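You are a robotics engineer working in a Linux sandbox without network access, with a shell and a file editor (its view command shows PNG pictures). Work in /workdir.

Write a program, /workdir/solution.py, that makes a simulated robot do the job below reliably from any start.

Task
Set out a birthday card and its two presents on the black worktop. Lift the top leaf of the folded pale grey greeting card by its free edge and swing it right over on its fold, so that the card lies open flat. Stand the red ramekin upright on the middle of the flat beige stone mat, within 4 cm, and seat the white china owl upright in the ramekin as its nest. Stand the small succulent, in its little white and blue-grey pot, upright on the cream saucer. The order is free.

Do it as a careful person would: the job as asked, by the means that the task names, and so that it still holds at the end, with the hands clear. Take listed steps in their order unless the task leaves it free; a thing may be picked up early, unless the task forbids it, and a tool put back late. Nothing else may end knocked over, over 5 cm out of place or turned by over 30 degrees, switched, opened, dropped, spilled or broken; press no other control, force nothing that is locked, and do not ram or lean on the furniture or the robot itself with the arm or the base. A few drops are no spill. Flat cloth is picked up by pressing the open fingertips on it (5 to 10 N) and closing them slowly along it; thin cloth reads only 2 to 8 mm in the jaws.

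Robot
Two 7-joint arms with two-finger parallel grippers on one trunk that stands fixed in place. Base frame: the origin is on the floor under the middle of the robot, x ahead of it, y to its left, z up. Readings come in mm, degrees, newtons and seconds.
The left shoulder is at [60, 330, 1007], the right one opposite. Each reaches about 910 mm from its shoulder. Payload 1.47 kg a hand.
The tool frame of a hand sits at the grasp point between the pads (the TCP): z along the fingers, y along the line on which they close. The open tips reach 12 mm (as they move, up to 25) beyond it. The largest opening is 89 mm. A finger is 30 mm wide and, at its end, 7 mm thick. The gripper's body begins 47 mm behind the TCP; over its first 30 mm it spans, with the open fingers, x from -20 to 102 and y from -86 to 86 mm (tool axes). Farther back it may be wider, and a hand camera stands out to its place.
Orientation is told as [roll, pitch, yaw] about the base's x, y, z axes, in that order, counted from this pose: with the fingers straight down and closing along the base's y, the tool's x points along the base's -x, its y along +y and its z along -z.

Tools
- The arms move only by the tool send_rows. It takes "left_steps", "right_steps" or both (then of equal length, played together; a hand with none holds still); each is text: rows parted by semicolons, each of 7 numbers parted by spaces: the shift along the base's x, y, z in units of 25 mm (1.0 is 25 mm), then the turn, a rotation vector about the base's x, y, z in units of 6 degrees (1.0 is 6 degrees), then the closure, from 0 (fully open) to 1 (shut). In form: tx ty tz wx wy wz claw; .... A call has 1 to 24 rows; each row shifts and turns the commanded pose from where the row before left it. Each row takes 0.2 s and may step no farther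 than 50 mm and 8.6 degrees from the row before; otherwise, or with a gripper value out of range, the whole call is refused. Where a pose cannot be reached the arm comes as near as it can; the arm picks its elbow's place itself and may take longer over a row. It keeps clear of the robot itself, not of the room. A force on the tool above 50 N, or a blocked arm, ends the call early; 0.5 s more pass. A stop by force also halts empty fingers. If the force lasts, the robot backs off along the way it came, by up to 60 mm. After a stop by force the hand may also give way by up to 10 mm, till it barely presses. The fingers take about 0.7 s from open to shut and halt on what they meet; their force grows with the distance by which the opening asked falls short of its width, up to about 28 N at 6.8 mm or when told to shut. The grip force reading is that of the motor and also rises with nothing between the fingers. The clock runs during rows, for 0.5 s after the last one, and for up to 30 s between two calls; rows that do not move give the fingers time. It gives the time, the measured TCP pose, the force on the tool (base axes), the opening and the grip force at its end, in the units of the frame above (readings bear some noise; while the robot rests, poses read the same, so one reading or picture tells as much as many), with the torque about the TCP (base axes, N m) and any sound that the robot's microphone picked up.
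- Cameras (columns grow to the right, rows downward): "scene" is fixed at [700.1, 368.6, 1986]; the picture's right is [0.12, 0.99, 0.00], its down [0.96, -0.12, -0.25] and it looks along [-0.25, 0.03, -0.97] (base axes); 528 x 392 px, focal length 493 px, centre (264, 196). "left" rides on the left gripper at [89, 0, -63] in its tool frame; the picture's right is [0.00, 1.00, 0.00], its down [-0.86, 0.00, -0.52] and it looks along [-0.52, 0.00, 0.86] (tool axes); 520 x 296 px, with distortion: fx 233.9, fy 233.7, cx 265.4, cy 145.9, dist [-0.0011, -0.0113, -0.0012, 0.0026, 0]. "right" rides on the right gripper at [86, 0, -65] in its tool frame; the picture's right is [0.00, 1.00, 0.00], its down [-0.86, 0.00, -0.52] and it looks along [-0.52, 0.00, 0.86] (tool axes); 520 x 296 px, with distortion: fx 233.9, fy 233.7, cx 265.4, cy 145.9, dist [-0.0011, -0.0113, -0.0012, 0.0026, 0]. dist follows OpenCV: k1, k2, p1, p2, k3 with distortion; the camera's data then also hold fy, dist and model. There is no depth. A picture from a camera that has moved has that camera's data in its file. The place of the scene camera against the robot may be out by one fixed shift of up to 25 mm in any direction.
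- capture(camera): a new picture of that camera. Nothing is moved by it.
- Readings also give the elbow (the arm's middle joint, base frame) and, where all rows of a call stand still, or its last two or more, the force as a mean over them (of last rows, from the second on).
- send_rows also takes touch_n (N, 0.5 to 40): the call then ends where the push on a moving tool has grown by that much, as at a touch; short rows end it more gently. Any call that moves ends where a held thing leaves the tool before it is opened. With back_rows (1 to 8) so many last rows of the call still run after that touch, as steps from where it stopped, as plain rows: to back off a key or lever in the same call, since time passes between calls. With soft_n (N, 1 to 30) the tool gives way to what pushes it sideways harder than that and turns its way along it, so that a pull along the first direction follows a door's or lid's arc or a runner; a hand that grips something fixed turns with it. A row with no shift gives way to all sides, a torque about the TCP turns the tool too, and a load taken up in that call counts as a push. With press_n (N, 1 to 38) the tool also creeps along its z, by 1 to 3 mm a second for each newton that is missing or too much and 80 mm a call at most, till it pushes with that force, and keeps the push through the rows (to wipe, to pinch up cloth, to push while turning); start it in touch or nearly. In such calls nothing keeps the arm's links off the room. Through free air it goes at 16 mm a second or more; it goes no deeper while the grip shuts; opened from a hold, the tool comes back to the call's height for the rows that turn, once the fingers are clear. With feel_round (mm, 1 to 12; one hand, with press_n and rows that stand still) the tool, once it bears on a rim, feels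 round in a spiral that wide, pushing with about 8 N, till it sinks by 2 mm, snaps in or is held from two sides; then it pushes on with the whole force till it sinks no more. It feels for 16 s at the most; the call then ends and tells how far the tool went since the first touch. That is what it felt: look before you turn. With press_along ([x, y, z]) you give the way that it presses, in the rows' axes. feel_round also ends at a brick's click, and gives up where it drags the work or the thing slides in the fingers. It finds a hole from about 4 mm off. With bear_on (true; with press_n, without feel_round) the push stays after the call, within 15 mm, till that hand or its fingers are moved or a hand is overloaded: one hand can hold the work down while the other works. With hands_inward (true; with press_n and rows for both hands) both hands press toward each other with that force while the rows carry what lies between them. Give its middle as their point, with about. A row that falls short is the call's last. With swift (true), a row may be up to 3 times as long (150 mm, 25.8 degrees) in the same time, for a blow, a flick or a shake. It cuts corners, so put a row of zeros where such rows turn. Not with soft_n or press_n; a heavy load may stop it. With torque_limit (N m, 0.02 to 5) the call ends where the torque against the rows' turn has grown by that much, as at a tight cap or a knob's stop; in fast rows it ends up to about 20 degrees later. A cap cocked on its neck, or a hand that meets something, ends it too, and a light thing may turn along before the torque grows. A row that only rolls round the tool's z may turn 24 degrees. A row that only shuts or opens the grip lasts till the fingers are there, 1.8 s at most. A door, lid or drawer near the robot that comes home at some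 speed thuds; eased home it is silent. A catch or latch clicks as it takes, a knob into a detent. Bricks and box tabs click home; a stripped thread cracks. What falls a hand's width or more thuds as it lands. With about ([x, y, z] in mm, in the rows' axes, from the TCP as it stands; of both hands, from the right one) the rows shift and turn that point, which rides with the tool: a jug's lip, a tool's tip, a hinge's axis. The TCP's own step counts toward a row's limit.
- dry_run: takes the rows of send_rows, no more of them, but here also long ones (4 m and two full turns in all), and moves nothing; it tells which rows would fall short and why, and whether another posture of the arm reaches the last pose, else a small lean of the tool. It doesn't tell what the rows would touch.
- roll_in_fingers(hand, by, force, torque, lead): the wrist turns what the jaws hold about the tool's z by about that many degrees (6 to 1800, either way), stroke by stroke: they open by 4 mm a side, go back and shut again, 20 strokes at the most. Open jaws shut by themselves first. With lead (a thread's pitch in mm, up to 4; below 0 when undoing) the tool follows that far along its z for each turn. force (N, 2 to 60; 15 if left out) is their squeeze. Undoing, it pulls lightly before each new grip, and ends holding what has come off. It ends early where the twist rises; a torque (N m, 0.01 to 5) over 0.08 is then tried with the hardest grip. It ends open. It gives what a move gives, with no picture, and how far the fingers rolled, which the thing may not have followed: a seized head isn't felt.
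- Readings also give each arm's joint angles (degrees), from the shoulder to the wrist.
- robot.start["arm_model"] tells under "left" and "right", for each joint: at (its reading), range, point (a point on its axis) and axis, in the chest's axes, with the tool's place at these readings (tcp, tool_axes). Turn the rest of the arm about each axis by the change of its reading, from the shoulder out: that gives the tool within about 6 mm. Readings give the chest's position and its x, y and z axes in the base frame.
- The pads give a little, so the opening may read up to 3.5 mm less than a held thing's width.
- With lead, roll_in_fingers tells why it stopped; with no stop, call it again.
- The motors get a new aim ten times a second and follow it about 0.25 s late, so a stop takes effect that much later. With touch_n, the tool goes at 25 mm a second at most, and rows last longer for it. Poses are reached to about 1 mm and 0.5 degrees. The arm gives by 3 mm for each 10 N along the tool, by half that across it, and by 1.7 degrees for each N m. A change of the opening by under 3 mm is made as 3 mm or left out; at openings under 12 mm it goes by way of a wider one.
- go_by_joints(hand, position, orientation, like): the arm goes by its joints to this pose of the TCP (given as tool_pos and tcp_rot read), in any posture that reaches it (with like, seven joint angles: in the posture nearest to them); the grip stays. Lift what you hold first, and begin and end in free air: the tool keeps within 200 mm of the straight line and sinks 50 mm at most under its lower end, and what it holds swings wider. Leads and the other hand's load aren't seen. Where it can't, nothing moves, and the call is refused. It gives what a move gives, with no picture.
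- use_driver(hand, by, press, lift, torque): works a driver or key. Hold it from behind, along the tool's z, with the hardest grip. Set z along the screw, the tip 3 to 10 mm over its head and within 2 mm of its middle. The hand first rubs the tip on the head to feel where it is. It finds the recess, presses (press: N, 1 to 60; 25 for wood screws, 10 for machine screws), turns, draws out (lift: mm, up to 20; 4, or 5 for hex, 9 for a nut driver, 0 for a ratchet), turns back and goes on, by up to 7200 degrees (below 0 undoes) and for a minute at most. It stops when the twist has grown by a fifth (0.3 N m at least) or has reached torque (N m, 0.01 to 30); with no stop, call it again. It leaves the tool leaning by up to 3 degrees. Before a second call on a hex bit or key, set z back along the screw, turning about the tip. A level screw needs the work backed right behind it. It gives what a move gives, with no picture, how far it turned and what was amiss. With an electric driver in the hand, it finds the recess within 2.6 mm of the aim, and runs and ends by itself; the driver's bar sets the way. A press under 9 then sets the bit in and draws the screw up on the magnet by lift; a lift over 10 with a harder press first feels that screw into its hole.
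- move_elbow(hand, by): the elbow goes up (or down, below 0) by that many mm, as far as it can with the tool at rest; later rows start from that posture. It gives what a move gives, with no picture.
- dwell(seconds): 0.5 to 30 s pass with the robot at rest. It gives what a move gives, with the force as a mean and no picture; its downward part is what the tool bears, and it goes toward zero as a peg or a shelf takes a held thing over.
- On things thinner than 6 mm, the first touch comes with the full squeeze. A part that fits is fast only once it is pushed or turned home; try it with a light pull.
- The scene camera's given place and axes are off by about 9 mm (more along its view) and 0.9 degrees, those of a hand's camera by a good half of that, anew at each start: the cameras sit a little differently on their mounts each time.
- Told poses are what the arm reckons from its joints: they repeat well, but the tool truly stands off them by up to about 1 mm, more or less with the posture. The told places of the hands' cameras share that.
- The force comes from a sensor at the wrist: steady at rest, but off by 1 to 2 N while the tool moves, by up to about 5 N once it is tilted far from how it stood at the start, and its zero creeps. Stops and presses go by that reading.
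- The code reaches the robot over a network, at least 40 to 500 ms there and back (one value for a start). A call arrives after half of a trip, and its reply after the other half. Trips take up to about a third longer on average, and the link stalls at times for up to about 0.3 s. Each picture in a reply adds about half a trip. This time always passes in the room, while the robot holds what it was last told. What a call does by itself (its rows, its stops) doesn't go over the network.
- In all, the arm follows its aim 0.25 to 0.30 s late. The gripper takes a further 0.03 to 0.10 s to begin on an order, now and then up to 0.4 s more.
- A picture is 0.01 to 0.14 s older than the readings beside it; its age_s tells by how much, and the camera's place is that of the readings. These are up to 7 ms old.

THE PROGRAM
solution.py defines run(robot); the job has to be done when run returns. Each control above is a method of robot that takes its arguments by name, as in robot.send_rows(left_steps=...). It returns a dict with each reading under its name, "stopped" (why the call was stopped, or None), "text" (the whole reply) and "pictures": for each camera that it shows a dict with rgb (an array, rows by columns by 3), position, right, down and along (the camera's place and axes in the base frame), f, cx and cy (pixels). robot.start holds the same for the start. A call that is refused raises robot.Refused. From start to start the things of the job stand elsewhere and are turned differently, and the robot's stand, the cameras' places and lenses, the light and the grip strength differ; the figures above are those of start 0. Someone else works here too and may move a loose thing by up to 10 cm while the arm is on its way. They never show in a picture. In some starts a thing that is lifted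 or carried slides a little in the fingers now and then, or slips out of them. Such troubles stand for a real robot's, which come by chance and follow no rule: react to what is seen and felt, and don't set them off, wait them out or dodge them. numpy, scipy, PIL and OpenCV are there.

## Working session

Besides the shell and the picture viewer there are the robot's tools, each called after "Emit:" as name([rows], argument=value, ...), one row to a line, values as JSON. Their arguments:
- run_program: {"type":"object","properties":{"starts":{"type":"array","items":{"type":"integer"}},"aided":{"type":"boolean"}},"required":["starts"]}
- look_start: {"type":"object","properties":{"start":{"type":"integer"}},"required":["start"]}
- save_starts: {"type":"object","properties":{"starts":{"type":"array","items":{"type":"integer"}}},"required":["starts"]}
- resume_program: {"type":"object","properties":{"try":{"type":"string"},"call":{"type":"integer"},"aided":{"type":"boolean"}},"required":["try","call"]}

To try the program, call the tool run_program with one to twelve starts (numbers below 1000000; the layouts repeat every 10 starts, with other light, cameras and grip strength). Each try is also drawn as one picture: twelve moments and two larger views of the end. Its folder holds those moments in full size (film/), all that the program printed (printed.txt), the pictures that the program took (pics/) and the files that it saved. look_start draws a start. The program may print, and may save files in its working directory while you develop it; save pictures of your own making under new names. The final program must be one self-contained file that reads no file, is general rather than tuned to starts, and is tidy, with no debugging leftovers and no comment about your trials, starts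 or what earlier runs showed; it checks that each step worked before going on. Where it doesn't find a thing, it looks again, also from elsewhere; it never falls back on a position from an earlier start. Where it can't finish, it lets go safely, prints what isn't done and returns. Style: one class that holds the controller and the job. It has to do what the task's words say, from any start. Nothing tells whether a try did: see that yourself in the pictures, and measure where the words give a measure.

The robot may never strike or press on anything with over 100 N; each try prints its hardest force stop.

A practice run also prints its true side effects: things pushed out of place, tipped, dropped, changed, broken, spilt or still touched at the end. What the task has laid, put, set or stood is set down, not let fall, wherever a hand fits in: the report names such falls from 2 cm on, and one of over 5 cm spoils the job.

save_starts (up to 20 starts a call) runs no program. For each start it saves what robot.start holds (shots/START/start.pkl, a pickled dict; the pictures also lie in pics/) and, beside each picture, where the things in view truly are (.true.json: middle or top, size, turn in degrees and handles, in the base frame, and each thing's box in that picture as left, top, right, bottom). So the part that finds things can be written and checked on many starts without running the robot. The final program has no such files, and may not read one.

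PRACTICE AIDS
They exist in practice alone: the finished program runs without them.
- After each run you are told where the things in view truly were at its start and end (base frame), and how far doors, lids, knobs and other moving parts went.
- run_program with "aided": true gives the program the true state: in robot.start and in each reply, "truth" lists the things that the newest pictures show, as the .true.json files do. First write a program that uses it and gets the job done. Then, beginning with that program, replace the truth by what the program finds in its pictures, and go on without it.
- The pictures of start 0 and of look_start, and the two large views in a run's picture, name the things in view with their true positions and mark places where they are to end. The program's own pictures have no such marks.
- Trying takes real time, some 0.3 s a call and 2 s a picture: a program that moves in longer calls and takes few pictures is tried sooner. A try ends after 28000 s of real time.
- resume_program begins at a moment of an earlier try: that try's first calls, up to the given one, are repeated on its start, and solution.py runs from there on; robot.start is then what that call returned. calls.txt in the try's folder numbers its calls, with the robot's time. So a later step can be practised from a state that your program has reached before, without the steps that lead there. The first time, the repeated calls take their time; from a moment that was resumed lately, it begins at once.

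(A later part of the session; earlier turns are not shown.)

```bash
cd /workdir; ls; wc -l dev/main.py; sed -n 1,330p dev/main.py
```

```text
dev
pics
runs
shots
solution.py
start0
tools
view
978 dev/main.py
"""Sets out a birthday card and its two presents on the worktop.

Things are found by matching their outlines in the pictures of the left hand's camera.
The left hand carries the presents, low over the worktop, and sets them down by touch.
It also raises the card's top leaf and holds the lower one while the right hand swings it over.

Lengths are in mm and angles in degrees. A hand's pose is (point, rotation matrix); a thing's
place is (x, y, z, heading, angle), taken under its middle or, for the card, on its fold. The angle
is that of the card's top leaf, or the tilt of a present: 0, or 90 if it has fallen on its side.
"""
import itertools
from types import SimpleNamespace

import cv2
import numpy as np
from scipy.optimize import least_squares
from scipy.sparse import coo_matrix
from scipy.sparse.csgraph import dijkstra
from scipy.spatial.transform import Rotation

TABLE = 910.0
SHOULDER = {"left": np.array([60.0, 330.0, 1007.0]), "right": np.array([60.0, -330.0, 1007.0])}
CAMERA = np.array([89.0, 0.0, -63.0])
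UP = np.array([0.0, 0.0, 1.0])
DOWN = np.diag([-1.0, 1.0, -1.0])
WIDE = 89.0
LEAF, SPINE = 147.0, 105.0
PALE, RED, BLUE = range(3)
LOW = 23.0  # height at which a load is carried
ROAM = 590.0  # the empty hand goes no farther out than this except to grasp: tall things line the wall
TRIES = 6
TALL = "owl", "succulent"
GOALS = {"ramekin": "the ramekin on the mat", "owl": "the owl in the ramekin",
         "succulent": "the succulent on the saucer", "card": "the card open flat"}

# sure: outline score that proves the thing; seat: height of the floor that it offers, out to `room`;
# grip, aside: where the fingers take it; widths: what they then read; off: how far off its base it may end.
THINGS = {
    "ramekin": SimpleNamespace(sure=0.36, radius=45, top=46, seat=8, room=25, base="mat", off=22,
                               grip=40, aside=39.5, opening=42, widths=(3, 16)),
    "owl": SimpleNamespace(sure=0.43, radius=31, top=96, base="ramekin", off=24,
                           grip=67, aside=0, opening=WIDE, widths=(46, 68)),
    "succulent": SimpleNamespace(sure=0.46, radius=39, top=93, base="saucer", off=13,
                                 grip=56, aside=0, opening=WIDE, widths=(70, 83)),
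    "saucer": SimpleNamespace(sure=0.42, radius=75, top=20, seat=6, room=45),
    "mat": SimpleNamespace(sure=0.56, radius=128, top=8, seat=8, room=105),
    "card": SimpleNamespace(sure=0.50),
}


def turn(axes, degrees):
    return Rotation.from_euler(axes, degrees, degrees=True).as_matrix()


def attitude(yaw, lean, roll=0.0):
    """Fingers down, then leaning ahead (which lowers the camera) and to the left, all turned by yaw."""
    return turn("yxz", [-lean, roll, yaw]) @ DOWN


def sweep(first, last, count):
    """Poses from one (x, y, z, yaw, lean, roll) to another, however far the hand turns between them."""
    return [(stage[:3], attitude(*stage[3:])) for stage in np.linspace(first, last, count)]


def bearing(point):
    """Direction of a point from the left shoulder."""
    x, y = point[:2] - SHOULDER["left"][:2]
    return np.degrees(np.arctan2(y, x))


def apart(a, b):
    return np.linalg.norm(a[..., :2] - b[..., :2], axis=-1)


def ranked(scored_places):
    return sorted(scored_places, key=lambda pair: -pair[1])


def slack(hand, point, rot):
    """How much reach the arm has to spare at a pose."""
    wrist = point - 247 * rot[:, 2] - SHOULDER[hand]
    return 649 - np.hypot(wrist @ rot[:, 2], np.linalg.norm(wrist @ rot[:, :2]) - 76)


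class Job:
    """The controller and the job. A step that goes wrong raises RuntimeError and is tried again."""

    def __init__(self, robot):
        self.robot = robot
        self.now = robot.start
        self.opening = {"left": WIDE, "right": WIDE}
        self.mount = np.zeros(6)
        self.at = {}
        self.home = {}
        self.load = None
        self.seated = set()
        self.misses = 0

    # Moving

    def pose(self, hand):
        return np.array(self.now[hand + "_tool_pos"]), turn("xyz", self.now[hand + "_tcp_rot"]) @ DOWN

    def width(self, hand):
        return self.now[hand + "_grip_width"]

    def rows(self, hand, poses, step, swing):
        """Rows that lead a hand through poses, each at most step long and turning by at most swing."""
        point, rot = self.pose(hand)
        rows = []
        for goal, aim in poses:
            shift, spin = goal - point, Rotation.from_matrix(aim @ rot.T).as_rotvec(degrees=True)
            count = int(np.ceil(max(np.linalg.norm(shift) / step, np.linalg.norm(spin) / swing, 1e-3)))
            row = [*shift / count / 25, *spin / count / 6, 1 - self.opening[hand] / WIDE]
            rows += [" ".join(f"{value:.4f}" for value in row)] * count
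            point, rot = goal, aim
        return rows

    def follow(self, hand, poses, step=40, miss=8, **options):
        """Leads a hand through poses; tells whether a touch that was asked for ended the move."""
        rows = self.rows(hand, poses, step, 8)
        for first in range(0, len(rows), 24):
            self.now = self.robot.send_rows(**{hand + "_steps": ";".join(rows[first:first + 24])}, **options)
            if self.now["stopped"]:
                if "as much as was asked" in self.now["stopped"]:
                    return True
                raise RuntimeError(self.now["stopped"])
        if np.linalg.norm(self.pose(hand)[0] - poses[-1][0]) > miss:
            raise RuntimeError(f"the {hand} hand fell short")
        return False

    def shift(self, hand, by, **options):
        point, rot = self.pose(hand)
        return self.follow(hand, [(point + by, rot)], **options)

    def grip(self, hand, opening):
        self.opening[hand] = opening
        self.shift(hand, 0)
        return self.width(hand)

    def rise(self, hand):
        """Draws a hand back along its fingers and up, clear of all that stands on the worktop."""
        point, rot = self.pose(hand)
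        height = TABLE + 160 - point[2]
        if height > 15:
            back = point - rot[:, 2] * min(height / max(-rot[2, 2], 0.1), 40 + 80 * (rot[2, 2] < -0.85))
            self.follow(hand, [(back, rot), (np.array([*back[:2], TABLE + 160]), rot)], step=20, miss=40)

    def rest(self, hand, heading=0):
        """Takes a hand to a high place near its shoulder, with the elbow back in the arm's plane."""
        self.rise(hand)
        beyond = self.pose(hand)[0][0] - (ROAM - 60)
        if beyond > 10:
            self.shift(hand, [-beyond, 0, 0], miss=np.inf)
        side = 1 if hand == "left" else -1
        point = SHOULDER[hand] + turn("z", heading) @ np.array([380, 0, 190.0])
        self.now = self.robot.go_by_joints(hand=hand, position=point.tolist(), orientation=[0, 0, heading - 30],
                                           like=[-side * heading, -15, 0, 96, 0, 99, side * 150])

    def travel(self, point, rot, opening=WIDE):
        """Takes the empty left hand to a pose above the things."""
        self.rise("left")
        if abs(self.now["left_joint angles"][2]) > 35:
            self.rest("left", bearing(point))
        self.opening["left"] = opening
        self.follow("left", [(point, rot)], miss=np.inf)

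    # Outlines: edge points, their directions (the stronger side on the left), which show, and their colour layer

    @staticmethod
    def round_outline(name, fallen, away, height):
        """Outline of a round thing that stands at the origin, for eyes at (away, 0, height)."""
        zero = np.zeros_like(away)
        parts = []

        def arc(radius, z, middle, half, count, layer, sign=1):
            a = middle + half * np.linspace(-1, 1, 2 * count + 1)[1::2] + zero
            points = np.stack([radius * np.cos(a), radius * np.sin(a), z + 0 * a], -1)
            parts.append((points, sign * np.cross(UP, points), (half > 0) + 0 * a, layer))

        def wall(low, high, count, layer):
            (r0, z0), (r1, z1) = low, high
            graze = np.arccos(((r0 + (r1 - r0) / (z1 - z0) * (height - z0)) / away).clip(-1, 1))
            t = np.linspace(0, 1, 2 * count + 1)[1::2] + zero
            for side in (-1, 1):
                out = np.stack([np.cos(graze) + 0 * t, side * np.sin(graze) + 0 * t, 0 * t], -1)
                along = (r1 - r0) * out + (z1 - z0) * UP
                parts.append((r0 * out + z0 * UP + t[..., None] * along, side * along, (graze > 0.5) + 0 * t, layer))
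            return graze

        def ball(z, radius, other_z, other_radius):
            ray, other = (np.stack([-away, zero, level - height], -1) for level in (z, other_z))
            distance = np.linalg.norm(ray, axis=-1, keepdims=True).clip(radius + 5)
            across = np.array([0, 1.0, 0])
            up = np.cross(across, ray / distance)
            a = np.linspace(0, 2 * np.pi, 28, endpoint=False)[:, None]
            rim = radius / np.sqrt(1 - (radius / distance) ** 2) * (np.cos(a) * across + np.sin(a) * up)
            passes = np.linalg.norm(np.cross(ray + rim, other), axis=-1) / np.linalg.norm(ray + rim, axis=-1)
            parts.append((rim + z * UP, np.cos(a) * up - np.sin(a) * across, passes > other_radius, PALE))

        if name == "ramekin":
            arc(42.8, 2, 0, wall((42.8, 2), (45.5, 42), 3, RED), 10, RED)
            arc(42.4, 47, 0, np.pi / 2, 12, RED, -1)
            arc(40, 47, 0, np.pi / 2, 10, PALE, -1)
            arc(42.4, 47, np.pi, np.pi / 2, 8, PALE)
        elif name == "succulent":
            graze = wall((39, 35.5), (39, 71), 5, PALE)
            arc(39, 1, 0, graze, 6, BLUE)
            arc(39, 35.5, 0, graze, 12, PALE)
            arc(*((39, 71) if fallen else (33.5, 71)), 0, 1.5, 8, PALE, -1)
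        elif name == "saucer":
            arc(75, 20, 0, np.pi, 40, PALE)
        elif fallen:
            graze = wall((21, 0), (30, 16), 2, PALE)
            wall((30, 16), (31.5, 33), 2, PALE)
            wall((31.5, 33), (25, 57), 3, PALE)
            arc(21, 0, 0, graze * (height > 0), 7, PALE)
            arc(21, 0, np.pi, (np.pi - graze) * (height <= 0), 7, PALE, -1)
            ball(68, 28.5, 35, 31.5)
        else:
            ball(67, 30.5, 27, 31.5)
            ball(27, 31.5, 67, 30.5)
        points, directions, shown, layers = zip(*parts)
        layers = np.repeat(layers, [part.shape[1] for part in shown])
        return np.hstack(points), np.hstack(directions), np.hstack(shown), layers

    @staticmethod
    def rectangle(x, near, far, z, count):
        corners = np.array([(x, near, z), (x, far, z), (-x, far, z), (-x, near, z)], float)
        sides = np.roll(corners, -1, 0) - corners
        t = np.linspace(0, 1, 2 * count + 1)[1::2, None]
        return (corners[:, None] + t * sides[:, None]).reshape(-1, 3), np.repeat(sides, count, 0)

    def card_outline(self, eyes, angles):
        """Outline of the card with its fold along x; an edge that lies against the other leaf doesn't show."""
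        edge, along = self.rectangle(SPINE / 2, 0, LEAF, 0, 8)
        leaves = [turn("x", 0 * angles[:, None]), turn("x", angles[:, None])]
        parts = []
        for own, other in (leaves, leaves[::-1]):
            points = edge[:24] @ own.transpose(0, 2, 1)
            source, target = eyes[:, None] @ other, points @ other
            hit = source + (target - source) * source[..., 2:] / (source - target + 1e-6)[..., 2:]
            facing = np.sign((eyes * own[..., 2]).sum(1))[:, None, None]
            clear = (np.abs(hit[..., :2] - [0, LEAF / 2]) > [SPINE / 2, LEAF / 2]).any(-1)
            parts.append((points, facing * along[:24] @ own.transpose(0, 2, 1), clear))
        parts.append((edge[24:] + 0 * facing, along[24:] + 0 * facing, np.repeat(facing[..., 0] > 0, 8, 1)))
        return *map(np.hstack, zip(*parts)), PALE

    def outline(self, name, places, eye):
        origins, frames = places[:, :3], turn("z", places[:, 3:4])
        fallen = name != "card" and places[0, 4] > 0
        if fallen:
            frames = frames @ turn("y", 90)
            origins = origins + THINGS[name].radius * UP - THINGS[name].top / 2 * frames[..., 2]
        eyes = ((eye - origins)[:, None] @ frames)[:, 0]
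        if name == "mat":
            points, directions, shown, layers = *self.rectangle(99, -81.5, 81.5, 8, 10), 1.0, PALE
        elif name == "card":
            points, directions, shown, layers = self.card_outline(eyes, places[:, 4])
        else:
            frames = frames @ turn("z", np.degrees(np.arctan2(eyes[:, 1:2], eyes[:, :1])))
            away = np.hypot(eyes[:, :1], eyes[:, 1:2]) + 1e-3
            points, directions, shown, layers = self.round_outline(name, fallen, away, eyes[:, 2:])
        back = frames.transpose(0, 2, 1)
        return origins[:, None] + points @ back, directions @ back, shown, layers

    # Seeing

    @staticmethod
    def camera(picture, mount):
        """Place and axes of a camera that sits off its told pose by mount: a shift and a turn."""
        axes = np.array([picture[key] for key in ("right", "down", "along")], float)
        return picture["position"] + mount[:3] @ axes, Rotation.from_rotvec(mount[3:], degrees=True).as_matrix() @ axes

    @staticmethod
    def project(view, points):
        local = (points - view.eye) @ view.axes.T
        rays = local[..., :2] / local[..., 2:].clip(1)
        return rays * view.lens.diagonal()[:2] + view.lens[:2, 2], rays

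    def hide(self, view, points):
        """Leaves the part of a view that these points span out of all further matching."""
        hull = cv2.convexHull(self.project(view, points)[0].clip(-2000, 2000).astype(np.int32))
        for layer in np.split(view.edges, 3):
            cv2.fillConvexPoly(layer, hull, (0, 0, 0, 0))

    def look(self):
        """Takes a picture with the left hand and works out its edges, evened out for light and shade.

        Each pixel of a colour layer holds the slope, whether it is in view, and whether it is bright on both sides.
        """
        picture = self.robot.capture(camera="left")["pictures"]["left"]
        fx, fy = picture["f"], picture.get("fy", picture["f"])
        lens = np.array([[fx, 0, picture["cx"]], [0, fy, picture["cy"]], [0, 0, 1]])
        rows, columns = picture["rgb"].shape[:2]
        maps = cv2.initUndistortRectifyMap(lens, np.array(picture.get("dist", np.zeros(5))), None, lens,
                                           (columns, rows), cv2.CV_32FC1)
        rgb = cv2.remap(picture["rgb"].astype(np.float32), *maps, cv2.INTER_LINEAR, borderMode=cv2.BORDER_REPLICATE)
        eye, axes = self.camera(picture, self.mount)
        blur = max(1.3, 380 / max(eye[2] - TABLE, 110))
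        inside = np.pad(np.ones((rows - 6, columns - 6, 1), np.float32), ((3, 3), (3, 3), (0, 0)))
        layers = []
        for layer in (rgb.min(2), 3 * (rgb[..., 0] - rgb[..., 1]), 2 * (rgb[..., 2] - rgb[..., 0])):
            slope = np.dstack(np.gradient(cv2.GaussianBlur(layer, (0, 0), blur))[::-1])
            steepest = cv2.dilate(np.linalg.norm(slope, axis=2), np.ones((2 * round(2.3 * blur) + 1,) * 2))
            layers.append(np.dstack([slope / (steepest[..., None] + 1.7 / blur), inside, 0 * inside]) * inside)
        redness = cv2.dilate(cv2.blur(rgb @ [1, -2, 1], (2, 2)), np.ones((9, 9)))
        layers[RED][..., :2] *= (redness[..., None] / 10).clip(0, 1)
        pale = cv2.GaussianBlur(rgb.min(2), (0, 0), blur)
        darker_side = cv2.erode(pale, np.ones((2 * round(1.5 * blur) + 1,) * 2))
        layers[PALE][..., 3] = ((darker_side / (np.percentile(pale, 20) + 5) - 1.3) / 0.6).clip(0, 1)
        view = SimpleNamespace(picture=picture, lens=lens, eye=eye, axes=axes, rows=rows, columns=columns,
                               edges=np.vstack(layers).astype(np.float32))
        point, rot = self.pose("left")
        half = self.width("left") / 2
        tip = 26 - half ** 2 / 160
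        profile = (-1, tip), (10, tip), (-1, -50), (42, -50)
        for side in (-1, 1):
            finger = [(x, side * (half + y), z) for x in (-17, 17) for y, z in profile]
            self.hide(view, point + np.array(finger) @ rot.T)
        return view

    def match(self, name, places, views, lenient=False):
        """Scores each place, up to 1, by how well the thing's outline there fits the edges in the views.

        Against a bright ground a stretch of the outline may be the darker side. Leniently, any stretch may,
        and less of the outline need be in view.
        """
        if len(places) > 4000:
            return np.concatenate([self.match(name, part, views, lenient) for part in np.array_split(places, 2)])
```

```bash
cd /workdir; sed -n 330,660p dev/main.py
```

```text
            return np.concatenate([self.match(name, part, views, lenient) for part in np.array_split(places, 2)])
        total = seen = whole = 0
        for view in views:
            points, directions, shown, layers = self.outline(name, places, view.eye)
            pixels, rays = self.project(view, points)
            along = directions @ view.axes.T
            du, dv = np.moveaxis(along[..., :2] - rays * along[..., 2:], -1, 0)
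            u, v = pixels[..., 0].clip(0, view.columns), pixels[..., 1].clip(0, view.rows - 1) + view.rows * layers
            found = cv2.remap(view.edges, u.astype(np.float32), v.astype(np.float32), cv2.INTER_LINEAR)
            gu, gv, inside, bright = np.moveaxis(found, -1, 0)
            fit = (gu * dv - gv * du) / (np.hypot(du, dv) + 1e-6)
            counted = np.maximum(shown, 0.5 * (name == "card")) + 0 * inside
            starts = range(0, fit.shape[1], 5)
            stretches = np.add.reduceat(shown * fit ** 3 / (gu * gu + gv * gv + 1e-6), starts, axis=1)
            reversible = 1.0 if lenient else 0.9 * np.add.reduceat(bright, starts, axis=1) / 5
            total = total + (stretches - 2 * reversible * stretches.clip(None, 0)).sum(1)
            seen = seen + (counted * inside).sum(1)
            whole = np.maximum(whole, counted.sum(1))
        return total / np.maximum(seen, (0.3 if lenient else 0.7) * whole + 1)

    def standing(self, name, places):
        """The places, each at the height of what the thing would stand on there."""
        places = np.array(places, float)
        places[..., 2] = TABLE
        if hasattr(THINGS[name], "base"):
            for base in ("mat", "saucer", "ramekin"):
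                if base != name and base in self.at:
                    on = apart(places, self.at[base]) < THINGS[base].room
                    places[..., 2] = np.where(on, self.at[base][2] + THINGS[base].seat, places[..., 2])
        return places

    def search(self, name, views, centre, spans, steps, count=3):
        """The best places and their scores, from a grid round centre. Without a step in z the thing stands."""
        taken = [self.at[other] for other in TALL if name in TALL and other != name and other in self.at]

        def scored(places):
            places = places if steps[2] else self.standing(name, places)
            return places, self.match(name, places, views) - sum(apart(places, place) < 45 for place in taken)

        lines = [c + s * np.arange(-(w // s), w // s + 1) if s else [c] for c, w, s in zip(centre, spans, steps)]
        grid, scores = scored(np.stack(np.meshgrid(*lines), -1).reshape(-1, 5))
        moves = np.array(list(itertools.product(*[(0, -s, s) if s else (0,) for s in steps])))
        found = []
        for _ in range(count):
            place, scale = grid[scores.argmax()], 0.5
            scores[(np.abs(grid - place) <= 2.5 * np.array(steps) + [0, 0, 99, 0, 0]).all(1)] = -1
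            for _ in range(12):
                near, fits = scored(place + scale * moves)
                place = near[fits.argmax()]
                scale /= 2 if fits.argmax() == 0 else 1
                if scale < 0.05:
                    break
            found.append((place, fits.max()))
        return ranked(found)

    def spot(self, name, views):
        """Looks for a thing at its known place and, failing that, round it; tells whether it shows."""
        known, sure = self.at[name], THINGS[name].sure
        turning = name == "mat" or bool(known[4])
        if not any((np.abs(self.project(view, known[:3])[1]) < [2.0, 1.5]).all() for view in views):
            return False
        place, score = self.search(name, views, known, (6, 6, 0, 0, 0), (3, 3, 0, 2 * turning, 0), 1)[0]
        if score < sure + 0.1:
            step = 7 if turning else 4
            other, better = self.search(name, views, known, (112, 112, 0, 18, 0), (step, step, 0, 6 * turning, 0))[0]
            if better > max(sure, score + (0.05 if apart(other, place) > 30 else 0.15)):
                place, score = other, better
        if score > 0.8 * sure:
            self.at[name] = place
        return self.match(name, place[None], views, lenient=True)[0] > 0.6 * sure

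    def confirm(self, name, tolerance):
        """Takes a picture and makes sure that the thing is still where the hand is going."""
        known = self.at[name]
        if not self.spot(name, [self.look()]) or apart(known, self.at[name]) > tolerance:
            raise RuntimeError(f"the {name} is no longer where it was")

    def view(self, target, distance, swing, aside=0.0):
        """Looks at a point, with the hand turned by swing from the arm's direction."""
        for lean in range(0, 45, 5):
            rot = attitude(bearing(target) - swing, lean)
            ray = rot @ np.array([-0.42, aside, 0.91])
            point = target - distance * ray / np.linalg.norm(ray) - rot @ CAMERA
            point = point.clip([-np.inf, -np.inf, TABLE + 160], [ROAM, np.inf, np.inf])
            if slack("left", point, rot) > 25:
                break
        self.travel(point, rot)
        return self.look()

    def survey(self, variant=0):
        """Views of the whole worktop from high up; each variant looks from other places."""
        headings, lean = (((-14, 22, 58), 2), ((68, 38, 5, -30), 10), ((-25, 12, 48), -8))[variant]
        views = []
        for heading in headings:
            point = SHOULDER["left"] + turn("z", heading) @ np.array([295 + 4 * lean, 0, 280.0])
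            self.travel(point, attitude(heading - 15, lean))
            views.append(self.look())
        return views

    def candidates(self, name, views):
        """The likeliest places of a thing anywhere in the left arm's field. Uncalibrated views are taken singly."""
        if len(views) > 1 and not self.mount.any():
            return ranked(self.candidates(name, [view])[0] for view in views)
        if name == "card":
            angle = self.at[name][4] if name in self.at else 32
            return self.search(name, views, (450, 160, 0, 0, angle), (230, 300, 0, 30, 0), (9, 9, 0, 6, 3))
        steps = (10, 10, 0, 7.5, 0) if name == "mat" else (6, 6, 0, 0, 0)
        found = self.search(name, views, (500, 370, 0, 0, 0), (300, 540, 0, 90, 0), steps, 5)[:3]
        if name in TALL and found[0][1] < THINGS[name].sure + 0.1:
            fallen = self.search(name, views, (500, 370, 0, 0, 90), (300, 540, 0, 180, 0), (10, 10, 0, 30, 0), 12)
            found += [(place, score - 0.1) for place, score in fallen[:1]]
        return ranked(found)

    def posture(self, name, views):
        """The place of a tall present near its known one: upright, unless it clearly shows on its side."""
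        known = self.at[name]
        upright = np.array([*known[:3], 0, 0])
        score = self.search(name, views, upright, (12, 12, 0, 0, 0), (4, 4, 0, 0, 0), 1)[0][1]
        if score < THINGS[name].sure + 0.1 or known[4]:
            fallen, better = self.search(name, views, [*known[:3], 0, 90], (63, 63, 0, 180, 0), (7, 7, 0, 15, 0), 6)[0]
            nested = "ramekin" in self.at and apart(fallen, self.at["ramekin"]) < 65
            if better > max(0.48 if known[4] else 0.55, score + 0.1) and not nested:
                return fallen
        return upright

    def inspect(self, name, least):
        """Looks at a thing closely, from other sides if need be; tells whether it showed with the least score."""
        for swing in (20, 60, 35):
            known = self.at[name]
            if name == "card":
                middle = known[:3] + turn("z", known[3]) @ np.array([0, 40, 20.0])
                views = [self.view(middle, 290, swing + 35), self.view(middle, 290, swing - 5)]
                self.at[name] = self.search(name, views, [*known[:4], 100], (5, 5, 0, 0, 84), (5, 5, 0, 2, 4))[0][0]
                if self.match(name, self.at[name][None], views)[0] < THINGS[name].sure:
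                    self.at[name] = known
            else:
                views = [self.view(known[:3] + THINGS[name].top / 2 * UP, 270, swing)]
            if name in TALL:
                self.at[name] = self.posture(name, views)
            if self.spot(name, views) and apart(known, self.at[name]) < 30:
                if self.match(name, self.at[name][None], views)[0] > least:
                    return True
        return False

    def find(self, name, views=None):
        """Makes sure where a thing is; if it isn't at its known place, searches the worktop for it."""
        sure = THINGS[name].sure
        if name in self.at and self.inspect(name, 0 if name in self.seated else 0.75 * sure):
            return
        for variant in range(3):
            for place, score in self.candidates(name, self.survey(variant) if variant or not views else views):
                self.at[name] = place
                if score > 0.5 * sure and self.inspect(name, sure * (1 - 0.1 * variant)):
                    return
        del self.at[name]
        raise RuntimeError(f"the {name} can't be found")

    def overview(self, names):
        """Brings the places of things up to date."""
        views = self.survey()
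        for name in names:
            if name not in self.at or not self.spot(name, views):
                self.attempt(self.find, name, views)

    def calibrate(self, twist):
        """Finds how the hand's camera really sits on its mount, from the ramekin as seen from four sides."""
        self.at.clear()
        self.find("ramekin")
        foot, middle = self.at["ramekin"], 35 * UP
        sightings = []
        for distance, swing, aside in ((290, 20, 0.45), (200, 80, -0.3), (200, 150, 0.3), (200, 20, 0)):
            view = self.view(foot[:3] + middle, distance, swing + twist, aside)
            place, score = self.search("ramekin", [view], foot, (28, 28, 12, 0, 0), (4, 4, 6, 0, 0))[0]
            if score < THINGS["ramekin"].sure:
                raise RuntimeError("the ramekin doesn't show from all sides")
            sightings.append((view.picture, view.axes @ (place[:3] + middle - view.eye)))

        def misfit(guess):
            errors = [guess[:3] / 5, guess[3:6] / 0.4]
            for picture, seen in sightings:
                eye, axes = self.camera(picture, guess[:6])
                error, ray = axes @ ([*guess[6:], foot[2]] + middle - eye) - seen, seen / np.linalg.norm(seen)
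                errors.append((error - 0.8 * ray * (ray @ error)) / 0.4)
            return np.concatenate(errors)

        fit = least_squares(misfit, [*np.zeros(6), *foot[:2]])
        if np.abs(fit.fun).max() > 5:
            raise RuntimeError("the views of the ramekin don't agree")
        self.mount = fit.x[:6]
        self.at["ramekin"] = np.array([*fit.x[6:], *foot[2:]])

    # Planning

    @staticmethod
    def hand_balls(opening):
        """Balls (x, y, z, radius) in the tool frame that cover the fingers, the gripper, its camera and the wrist."""
        balls = [(x, side * (opening / 2 + 7), z, 9)
                 for side in (-1, 1) for x in (-8, 8) for z in (20 - opening ** 2 / 700, -5, -24)]
        balls += [(0, side * (40 + 0.4 * opening), -40 - 0.3 * opening, 12) for side in (-1, 1)]
        balls += [(2, y, -66, 24) for y in (-28, 0, 28)] + [(-42, 0, -90, 20), (89, 0, -78, 22)]
        balls += [(0, 0, -150, 45), (0, 0, -200, 50), (0, 0, -250, 55)]
        return np.array(balls, float)

    def obstacles(self, without):
        """Upright cylinders (x, y, radius, top) that cover the other things."""
        posts = []
        for name, place in self.at.items():
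            if name not in (without, "card"):
                thing = THINGS[name]
                radius, top = (thing.top / 2 + 8, 2 * thing.radius) if place[4] else (thing.radius, thing.top)
                posts.append((*place[:2], radius, place[2] + top))
        if without != "card" and "card" in self.at:
            angle = self.at["card"][4]
            for radius, along in itertools.product((40, 85, 130), (-32, 0, 32)):
                x, y, z = self.on_leaf(angle, radius, along)
                posts.append((x, y, 24, z + 17 * np.sin(np.radians(angle))))
        return np.array(posts).reshape(-1, 4)

    def overhang(self, point, rot, opening):
        """How far each of the hand's balls stands out beyond the farthest thing, toward the wall."""
        balls = self.hand_balls(opening)
        farthest = max(place[0] for place in (*self.at.values(), *self.home.values()))
        return point[0] + balls[:, :3] @ rot[0] + balls[:, 3] - farthest

    def strain(self, name, point, rot):
        """How cramped or stretched the left hand is at a grasp and on its way there, and its reach to spare."""
        posts, balls = self.obstacles(name), self.hand_balls(THINGS[name].opening)
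        centres = np.array([point + (balls[:, :3] - [0, 0, back]) @ rot.T for back in (0, 40)])[:, :, None]
        gaps = np.hypot((apart(centres, posts) - posts[:, 2]).clip(0), (centres[..., 2] - posts[:, 3]).clip(0))
        room = (np.minimum(gaps, centres[..., 2] - TABLE + 10) - balls[:, 3:]).min(initial=np.inf)
        reach = min(slack("left", point + 55 * UP, rot), slack("left", point - 95 * rot[:, 2], rot))
        beyond = self.overhang(point, rot, THINGS[name].opening).max()
        return 3 * max(0, 18 - room) + 3 * max(0, 20 - reach) + 0.6 * max(0, beyond - 35), reach

    def best_yaw(self, name, foot, lean, side):
        """The hand's best turn for holding a thing at foot: its cost, the reach to spare there, and the yaw.

        After each grasp that missed, another turn is preferred.
        """
        thing, liked = THINGS[name], (0, -40, 25, -75)[self.misses % 4]
        options = []
        for swing in range(15, 121, 5):
            yaw = bearing(foot) - swing
            rot = attitude(yaw, lean)
            cost, reach = self.strain(name, foot[:3] + thing.grip * UP + side * thing.aside * rot[:, 1], rot)
            options.append((cost + 0.1 * abs(yaw - liked) + 0.8 * max(0, 25 - swing), reach, yaw))
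        return min(options)

    def plan_grasp(self, name):
        """Lean and side of the grasp that suits both where the thing stands and where it is to go."""
        ends = self.at[name], self.seat(name)
        return min(itertools.product((0, 10, 20, 30, 40), (-1, 1) if THINGS[name].aside else (0,)),
                   key=lambda grasp: 0.25 * grasp[0] + sum(self.best_yaw(name, foot, *grasp)[0] for foot in ends))

    def rightings(self, name):
        """Ways to take a fallen present by its upper part and turn it upright over a free place.

        The ways without a rise only turn it round, with its foot away from the robot, for a second go.
        """
        thing, place = THINGS[name], self.at[name]
        axis = turn("z", place[3])[:, 0]
        centre = place[:3] + thing.radius * UP + (thing.grip - thing.top / 2) * axis
        near = SHOULDER["left"] + turn("z", bearing(place)) @ np.array([380, 0, 90.0])
        known = np.array(list(self.at.values()))
        shifts = sorted(itertools.product(range(-150, 151, 50), repeat=2), key=np.linalg.norm)
        feet = [self.standing(name, (place + [*shift, 0, 0, 0]).clip(known.min(0), known.max(0))) for shift in shifts]
        feet = [foot for foot in feet if self.is_free(name, foot)][:7]
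        ways = (40, 90), (52, 90), (0, 0), (-20, 0)
        for flip, roll, (slant, rise) in itertools.product((0, 180), (0, -15, 15), ways):
            sign = 1 if flip else -1
            first = bearing(place) - (bearing(place) - place[3] - flip) % 360, sign * slant, roll
            point, rot = centre + (9 if roll else 3) * UP, attitude(*first)
            hover = point - 90 * rot[:, 2]
            if max(self.overhang(p, rot, WIDE)[-3:].max() for p in (point, hover)) > 60:
                continue
            hold = (centre - point) @ rot + (-thing.grip * axis if rise else place[:3] - centre) @ attitude(*first[:2])
            approach = sweep([*near, bearing(place) - 40, 0, 0], [*near, *first], 4)
            approach += [(np.array([hover[0] - 50, hover[1], TABLE + 150]), rot), (hover, rot)]
            for foot, aim in itertools.product(feet, (-90, -60, -30, 30, 60, 90)):
                last = bearing(foot) - (aim + flip + 180 - 2 * rise) % 360, sign * (slant - rise), 0
                goal = foot[:3] - attitude(*last) @ hold
                turning = sweep([*point + 30 * UP, *first], [*goal + 20 * UP, *last], 7)
                poses = [(point, rot), *turning, (goal, attitude(*last))]
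                strains = [self.strain(name, *pose)[0] for pose in poses[::2]]
                cost = strains[0] + sum(strains) / 2 + abs(roll) / 2
                cost += 0.1 * (apart(foot, place) + abs(last[0] - first[0]))
                if not rise:
                    cost += 90 + 0.3 * abs(aim) + 2 * self.strain(name, goal, attitude(last[0], sign * 40))[0]
                if max(strains) < 120 and max(self.overhang(*pose, WIDE)[-3:].max() for pose in poses) <= 60:
                    yield SimpleNamespace(cost=cost, approach=approach, poses=poses, hold=hold, lean=last[1])

    def plan_righting(self, name):
        for plan in sorted(self.rightings(name), key=lambda plan: plan.cost)[:40]:
            rows = self.rows("left", plan.approach + plan.poses, 999, 180)
            if "fall short" not in self.robot.dry_run(left_steps=";".join(rows))["text"]:
                return plan
        raise RuntimeError(f"the fallen {name} is out of reach")

    def route(self, goal, last_yaw):
        """Hand poses that take the load to a place above goal, low over the worktop and round the other things."""
        load, start = self.load, self.foot()[:3]
        rot = self.pose("left")[1]
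        first_yaw = np.degrees(np.arctan2(-rot[0, 1], rot[1, 1]))
        radius, posts = THINGS[load.name].radius, self.obstacles(load.name)
        balls = self.hand_balls(load.width)
        offsets = np.vstack([(balls[:, :3] - load.hold) @ attitude(0, load.lean).T, radius * UP])
        radii = np.append(balls[:, 3], radius)
        span = goal[:2] - start[:2]

        def yaw_at(xy):
            return first_yaw + (last_yaw - first_yaw) * (1 - ((goal[:2] - xy) @ span / max(span @ span, 1)).clip(0, 1))

        def height_at(xy, margin):
            """A post asks for height where the hand or its load is near it, and nearer than when it was picked up."""
            xy = np.vstack([load.trail[1][:2], xy])
            turned = np.exp(1j * np.radians(yaw_at(xy)))[:, None] * (offsets[:, 0] + 1j * offsets[:, 1])
            need = np.full(len(xy), TABLE + LOW)
            for x, y, post_radius, top in posts:
                gap = np.abs((xy - [x, y]) @ [[1], [1j]] + turned) - post_radius - radii
                over = top + 18 + radii - offsets[:, 2] - 4 * (gap - margin).clip(0)
                need = np.maximum(need, (over * (gap < np.maximum(gap[0] - 1, 9))).max(1))
            return need[1:]

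        ends = np.array([load.trail[0][:2], start[:2], goal[:2]])
        xs, ys = map(np.arange, ends.min(0) - [40, 100], ends.max(0) + [20, 100], (10, 10))
        cells = np.stack(np.meshgrid(xs, ys, indexing="ij"), -1).reshape(-1, 2)
        cost = 1 + (height_at(cells, 15) - TABLE - LOW) / 10 + (height_at(cells, 45) - TABLE - LOW) / 150
        depth = cells[:, 0] - min(place[0] for place in self.home.values())
        cost += np.where(depth < -5, 0.3, depth / 600)
        index = np.arange(len(cells)).reshape(len(xs), len(ys))
        links = []
```

```bash
cd /workdir; sed -n 660,1000p dev/main.py
```

```text
        links = []
        for dx, dy in ((0, 1), (1, 0), (1, 1), (1, -1), (1, 2), (1, -2), (2, 1), (2, -1)):
            a = index[:len(xs) - dx, max(0, -dy):len(ys) - max(0, dy)].ravel()
            b = a + dx * len(ys) + dy
            links.append((np.hypot(dx, dy) * (cost[a] + cost[b]), a, b))
        weights, a, b = map(np.concatenate, zip(*links))
        path, last = [apart(cells, start).argmin()], apart(cells, goal).argmin()
        towards = dijkstra(coo_matrix((weights, (a, b)), (len(cells),) * 2), False, last, True)[1]
        while path[-1] != last:
            path.append(towards[path[-1]])
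        xy = np.vstack([start[:2], cells[path[1:-1]], goal[:2]])
        xy[1:-1] = (xy[:-2] + xy[1:-1] + xy[2:]) / 3
        rots = [attitude(yaw, load.lean) for yaw in yaw_at(xy)]
        return [(np.array([*p, z]) - rot @ load.hold, rot) for p, z, rot in zip(xy, height_at(xy, 15), rots)]

    # The presents

    def seat(self, name):
        base = THINGS[name].base
        return self.at[base][:3] + THINGS[base].seat * UP

    def foot(self):
        """The place of the thing in the hand."""
        point, rot = self.pose("left")
        return np.array([*point + rot @ self.load.hold, 0, 0])

    def is_free(self, name, foot):
        posts = self.obstacles(name)
        return (apart(posts, foot) - posts[:, 2] > THINGS[name].radius + 5).all()

    def grasp(self, name, point, rot):
        """Goes along the fingers to a pose round a present and shuts them on it."""
        touched = self.follow("left", [(point - 80 * rot[:, 2], rot), (point, rot)], step=5, touch_n=5)
        if touched and np.linalg.norm(self.pose("left")[0] - point) > 7:
            raise RuntimeError(f"the fingers touched something on their way round the {name}")
        seen_from_above = self.at[name]
        self.confirm(name, 8)
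        self.at[name] = seen_from_above
        least, most = THINGS[name].widths
        if not least < self.grip("left", 0) < most:
            raise RuntimeError(f"the fingers missed the {name}")
        self.seated.discard(name)
        self.misses = 0

    def pick(self, name):
        if self.at[name][4]:
            raise RuntimeError(f"the {name} lies on its side")
        thing = THINGS[name]
        lean, side = self.plan_grasp(name)
        rot = attitude(self.best_yaw(name, self.at[name], lean, side)[2], lean)
        hold = -thing.grip * UP @ rot - [0, side * thing.aside, 0]
        self.misses += 1
        self.travel(self.at[name][:3] - rot @ (hold + [0, 0, 105]), rot, thing.opening)
        self.confirm(name, 15)
        self.grasp(name, self.at[name][:3] - rot @ hold, rot)
        point, rot = self.pose("left")
        hold[[0, 2]] = ((self.at[name][:3] - point) @ rot)[[0, 2]]
        self.take(name, hold, lean, side)

    def take(self, name, hold, lean, side):
        """Notes the load: hold is its foot in the tool frame, trail the places that it has passed."""
        trail = [self.home.setdefault(name, self.at[name]), self.at[name]]
        self.load = SimpleNamespace(name=name, hold=hold, lean=lean, side=side, trail=trail,
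                                    width=self.width("left"), slid=0)

    def is_held(self):
        return abs(self.width("left") - self.load.width) < 5

    def watch_load(self):
        """Sees how far the load has slid down in the fingers; gives the view past it."""
        load, foot, view = self.load, self.foot(), self.look()
        slides = np.arange(0, min(THINGS[load.name].top - THINGS[load.name].grip, foot[2] - TABLE) + 16, 1.5)
        scores = self.match(load.name, foot - np.outer(slides, [0, 0, 1, 0, 0]), [view])
        slide = slides[scores.argmax()] if scores.max() > max(scores[:3].max() + 0.12, 0.3) else 0
        load.hold = load.hold - slide * UP @ self.pose("left")[1]
        load.slid += slide
        self.hide(view, self.outline(load.name, self.foot()[None], view.eye)[0][0])
        return view

    def carry(self):
        """Takes the load over its base in short stages, with a look at it and at the things round it after each."""
        load = self.load
        base = THINGS[load.name].base
        for stage in range(30):
            goal = self.seat(load.name)
            _, reach, yaw = self.best_yaw(load.name, goal, load.lean, load.side)
            if reach < -5:
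                raise RuntimeError(f"the {base} is out of reach with this grasp")
            poses = self.route(goal, yaw)
            count = 1 if stage == 0 else 6 if len(poses) > 9 else 9
            self.follow("left", poses[:count], step=25 if stage else 12)
            if not self.is_held():
                raise RuntimeError(f"the {load.name} slipped out")
            view = self.watch_load()
            load.trail.append(self.foot())
            if load.slid > 14 and self.is_free(load.name, self.foot()):
                raise RuntimeError(f"the {load.name} slid in the fingers")
            seen = {name: self.spot(name, [view]) for name in self.at if name != load.name}
            if base in self.seated and not self.is_done(base):
                raise RuntimeError(f"the {base} has left its place")
            if count >= len(poses) and apart(self.foot(), self.seat(load.name)) < 3.5:
                if not seen[base]:
                    raise RuntimeError(f"the {base} doesn't show under the {load.name}")
                return
        raise RuntimeError(f"the {load.name} doesn't get over the {base}")

    def lower(self, floor):
        """Lowers the load till it is borne; gives how far above the floor that happened."""
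        point, rot = self.pose("left")
        drop = max(self.foot()[2] - floor, 0)
        depths = (*np.arange(5, drop - 8, 5), *np.arange(max(drop - 8, 2), point[2] - floor - 22, 2))
        if not self.follow("left", [(point - depth * UP, rot) for depth in depths], miss=20, touch_n=3):
            return -np.inf
        return self.foot()[2] - floor

    def release(self):
        name = self.load.name
        self.at[name] = self.standing(name, self.foot())
        self.load = None
        self.grip("left", THINGS[name].opening)
        self.rise("left")

    def set_down(self):
        """Sets the load down at the last free place on its way; what has slipped is let go where it is."""
        name, place = self.load.name, self.foot()
        if self.is_held():
            self.watch_load()
            places = [self.foot(), *self.load.trail[::-1]]
            place = next((p for p in places if self.is_free(name, p)), places[-1])
        try:
            if apart(place, self.foot()) > 5:
                yaw = self.best_yaw(name, place, self.load.lean, self.load.side)[2]
                self.follow("left", self.route(place, yaw), step=25)
        finally:
            if self.width("left") > 2:
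                self.lower(self.standing(name, self.foot())[2])
            self.release()

    def stand_up(self, name):
        """Turns a fallen present upright just over the worktop, with the elbow kept high, and sets it down."""
        plan = self.plan_righting(name)
        self.follow("left", plan.approach[:-1])
        if self.follow("left", plan.approach[-1:], step=10, touch_n=6):
            raise RuntimeError(f"the hand touched something on its way to the {name}")
        self.confirm(name, 10)
        self.grasp(name, *plan.poses[0])
        self.take(name, plan.hold, plan.lean, 0)
        for pose in plan.poses[1:-1]:
            self.now = self.robot.move_elbow(hand="left", by=100)
            if self.follow("left", [pose], step=12, touch_n=12) or not self.is_held():
                raise RuntimeError(f"the {name} can't be turned upright")
        self.lower(self.standing(name, self.foot())[2])
        self.release()
        self.rest("left", bearing(self.at[name]))
        self.find(name)

    def put(self, name):
        """Puts a present on its base. If grasps keep missing, it is sought afresh; a ramekin is emptied first."""
        if self.misses > 1:
            self.at.pop(name, None)
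        self.find(THINGS[name].base)
        self.find(name)
        if self.is_done(name):
            return
        if name == "ramekin" and "owl" in self.seated:
            self.find("owl")
            self.pick("owl")
            self.set_down()
            self.find(name)
        if self.at[name][4]:
            self.stand_up(name)
        self.pick(name)
        self.carry()
        if not -12 < self.lower(self.seat(name)[2]) < 22:
            raise RuntimeError(f"the {name} didn't come to stand on the {THINGS[name].base}")
        self.release()
        self.seated.add(name)
        self.find(name)

    # The card

    def on_leaf(self, angle, radius, along=0.0):
        card = self.at["card"]
        return card[:3] + turn("xz", [angle, card[3]]) @ np.array([along, radius, 1.0])

    def at_edge(self, angle, radius, tilt, skew=0.0, along=0.0):
        """Hand pose at the top leaf's free edge, with the fingers in the plane of a leaf at angle tilt."""
        return self.on_leaf(angle, radius, along), turn("yxz", [-skew, tilt - 90, self.at["card"][3]]) @ DOWN

    def pinch(self, hand):
        if not 0.15 < self.grip(hand, 0) < 3:
            raise RuntimeError(f"the {hand} hand missed the card's edge")

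    def raise_leaf(self):
        """The left hand takes the free edge and lifts it as far as the lower leaf stays down by itself."""
        angle = self.at["card"][4]
        point, rot = self.at_edge(angle, LEAF + 55, angle)
        self.travel(point + 80 * UP, rot, 36)
        self.follow("left", [(point, rot)])
        self.confirm("card", 10)
        self.follow("left", [self.at_edge(angle, LEAF + 2, angle)], step=15)
        self.confirm("card", 8)
        self.pinch("left")
        self.follow("left", [self.at_edge(a, LEAF + 3, a) for a in np.linspace(angle, 57, 23)[1:]])
        self.grip("left", 28)
        self.at["card"][4] = 57

    def hold_card(self):
        """The left hand's shut fingertips press lightly on the lower leaf."""
        frame = turn("z", self.at["card"][3])
        rot = frame @ turn("x", -40) @ DOWN
        self.travel(self.on_leaf(0, 182, 12) + 100 * UP, rot, 0)
        self.confirm("card", 10)
        self.follow("left", [(self.on_leaf(0, 122, 12) + 8 * UP - 25 * rot[:, 2], rot)], step=25)
        if not self.shift("left", -16 * UP, step=1.5, touch_n=3):
            raise RuntimeError("the fingertips didn't meet the card")
        self.confirm("card", 8)

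    def room_for_card(self):
        """The least shift that gives the card a clear place to lie open."""
        card, posts = self.at["card"], self.obstacles("card")
        shifts = np.array(list(itertools.product(range(-24, 61, 4), range(-32, 151, 4), [0])), float)
        local = (posts[:, :2] - card[:2] - shifts[:, None, :2]) @ turn("z", card[3])[:2, :2]
        gaps = (np.linalg.norm((np.abs(local) - [SPINE / 2, LEAF]).clip(0), axis=2) - posts[:, 2]).min(1)
        if gaps[~shifts.any(1)] > 5:
            return np.zeros(3)
        return shifts[(np.linalg.norm(shifts, axis=1) + 8 * (10 - gaps).clip(0)).argmin()]

    def swing_leaf(self):
        """The right hand takes the free edge and swings it over, to where the leaf sinks flat by its own weight."""
        def reachable(angle):
            for skew in range(0, 50, 5):
                point, rot = self.at_edge(angle, LEAF + 2, max(angle, 90), skew, -15)
                if min(slack("right", point, rot), slack("right", point - 60 * rot[:, 2], rot)) > 20:
                    break
            return point, rot, skew

        angle = self.at["card"][4]
        upright = max(angle, 90)
        self.rest("right", 45)
        self.opening["right"] = 40
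        point, rot, _ = reachable(angle)
        self.follow("right", [(point - 60 * rot[:, 2], rot)])
        self.follow("right", [reachable(a)[:2] for a in np.linspace(angle, upright, 7)], step=15)
        self.pinch("right")
        skew = reachable(upright)[2]
        self.follow("right", [self.at_edge(a, LEAF + 2, a, skew, -15) for a in np.linspace(upright, 158, 15)[1:]])
        self.grip("right", 20)
        point, rot = self.pose("right")
        self.follow("right", [(point - 40 * rot[:, 2], rot)], step=10)
        self.follow("right", [(point - 40 * rot[:, 2] + 130 * UP, attitude(0, 10))])
        self.rest("right")

    def open_card(self):
        """Takes the card on stage by stage, from how it is seen to lie."""
        for _ in range(6):
            self.find("card")
            angle, shift = self.at["card"][4], self.room_for_card()
            if self.is_done("card"):
                return
            if angle < 50:
                self.raise_leaf()
            elif shift.any():
                self.hold_card()
                self.shift("left", shift, step=3, press_n=4, press_along=[0, 0, -1])
                self.at["card"][:3] += shift
            elif angle < 150:
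                self.hold_card()
                self.swing_leaf()
        raise RuntimeError("the card doesn't come to lie open flat")

    # The job

    def let_go(self):
        """Frees both hands and takes them clear."""
        if self.load:
            self.set_down()
        for hand in ("right", "left"):
            if self.opening[hand] == 0 and self.width(hand) > 0.15:
                self.grip(hand, min(self.width(hand) + 28, WIDE))
            self.rest(hand)

    def attempt(self, action, *arguments):
        """Does something and tells whether it went without trouble."""
        try:
            action(*arguments)
        except Exception as trouble:
            print("Trouble:", trouble)
            return False
        return True

    def is_done(self, name):
        if name == "card":
            return name in self.at and self.at[name][4] > 175
        thing = THINGS[name]
        known = name in self.seated and name in self.at and thing.base in self.at
        return known and not self.at[name][4] and apart(self.at[name], self.at[thing.base]) < thing.off

    def work(self):
        """Works on the first goal that isn't met, looks over the worktop, and so on till none is left."""
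        self.overview(["mat", "saucer", "succulent", "owl", "card"])
        tries = dict.fromkeys(GOALS, TRIES)
        while name := next((name for name in GOALS if tries[name] and not self.is_done(name)), None):
            tries[name] -= 1
            if not (self.attempt(self.open_card) if name == "card" else self.attempt(self.put, name)):
                self.attempt(self.let_go)
            self.attempt(self.overview, [name for name in THINGS if name in self.at])

    def run(self):
        self.attempt(self.let_go)
        if any(self.attempt(self.calibrate, 10 * count) for count in range(TRIES)):
            self.attempt(self.work)
        self.attempt(self.let_go)
        undone = [GOALS[name] for name in GOALS if not self.is_done(name)]
        print("Not done: " + ", ".join(undone) if undone else "All done.")


def run(robot):
    Job(robot).run()
```

```bash
cd /workdir; cp dev/main.py dev/main_v6.py; cp dev/main.py solution.py; python3 -c "import ast;ast.parse(open('solution.py').read())"; grep -n "truth\|open(\|imwrite\|KNOCK\|ONLY" solution.py; md5sum solution.py; ls runs | tail -3; cat tools/sum.sh
```

```text
65e3ba1c27f29c78f28658b1ddcde740  solution.py
029_start136
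029_start140
029_start143
#!/bin/sh
for d in /workdir/runs/$1_*; do echo "== $(basename $d) $(tail -1 $d/dbg.txt)"; grep "!! MOVED\|Trouble\|posture\|righting\|Not done\|elbow\|slid [1-9]" $d/dbg.txt | cut -c1-150 | awk '!(/slid/ && s==$4) {print} /slid/ {s=$4}' | head -${2:-10}; done
```

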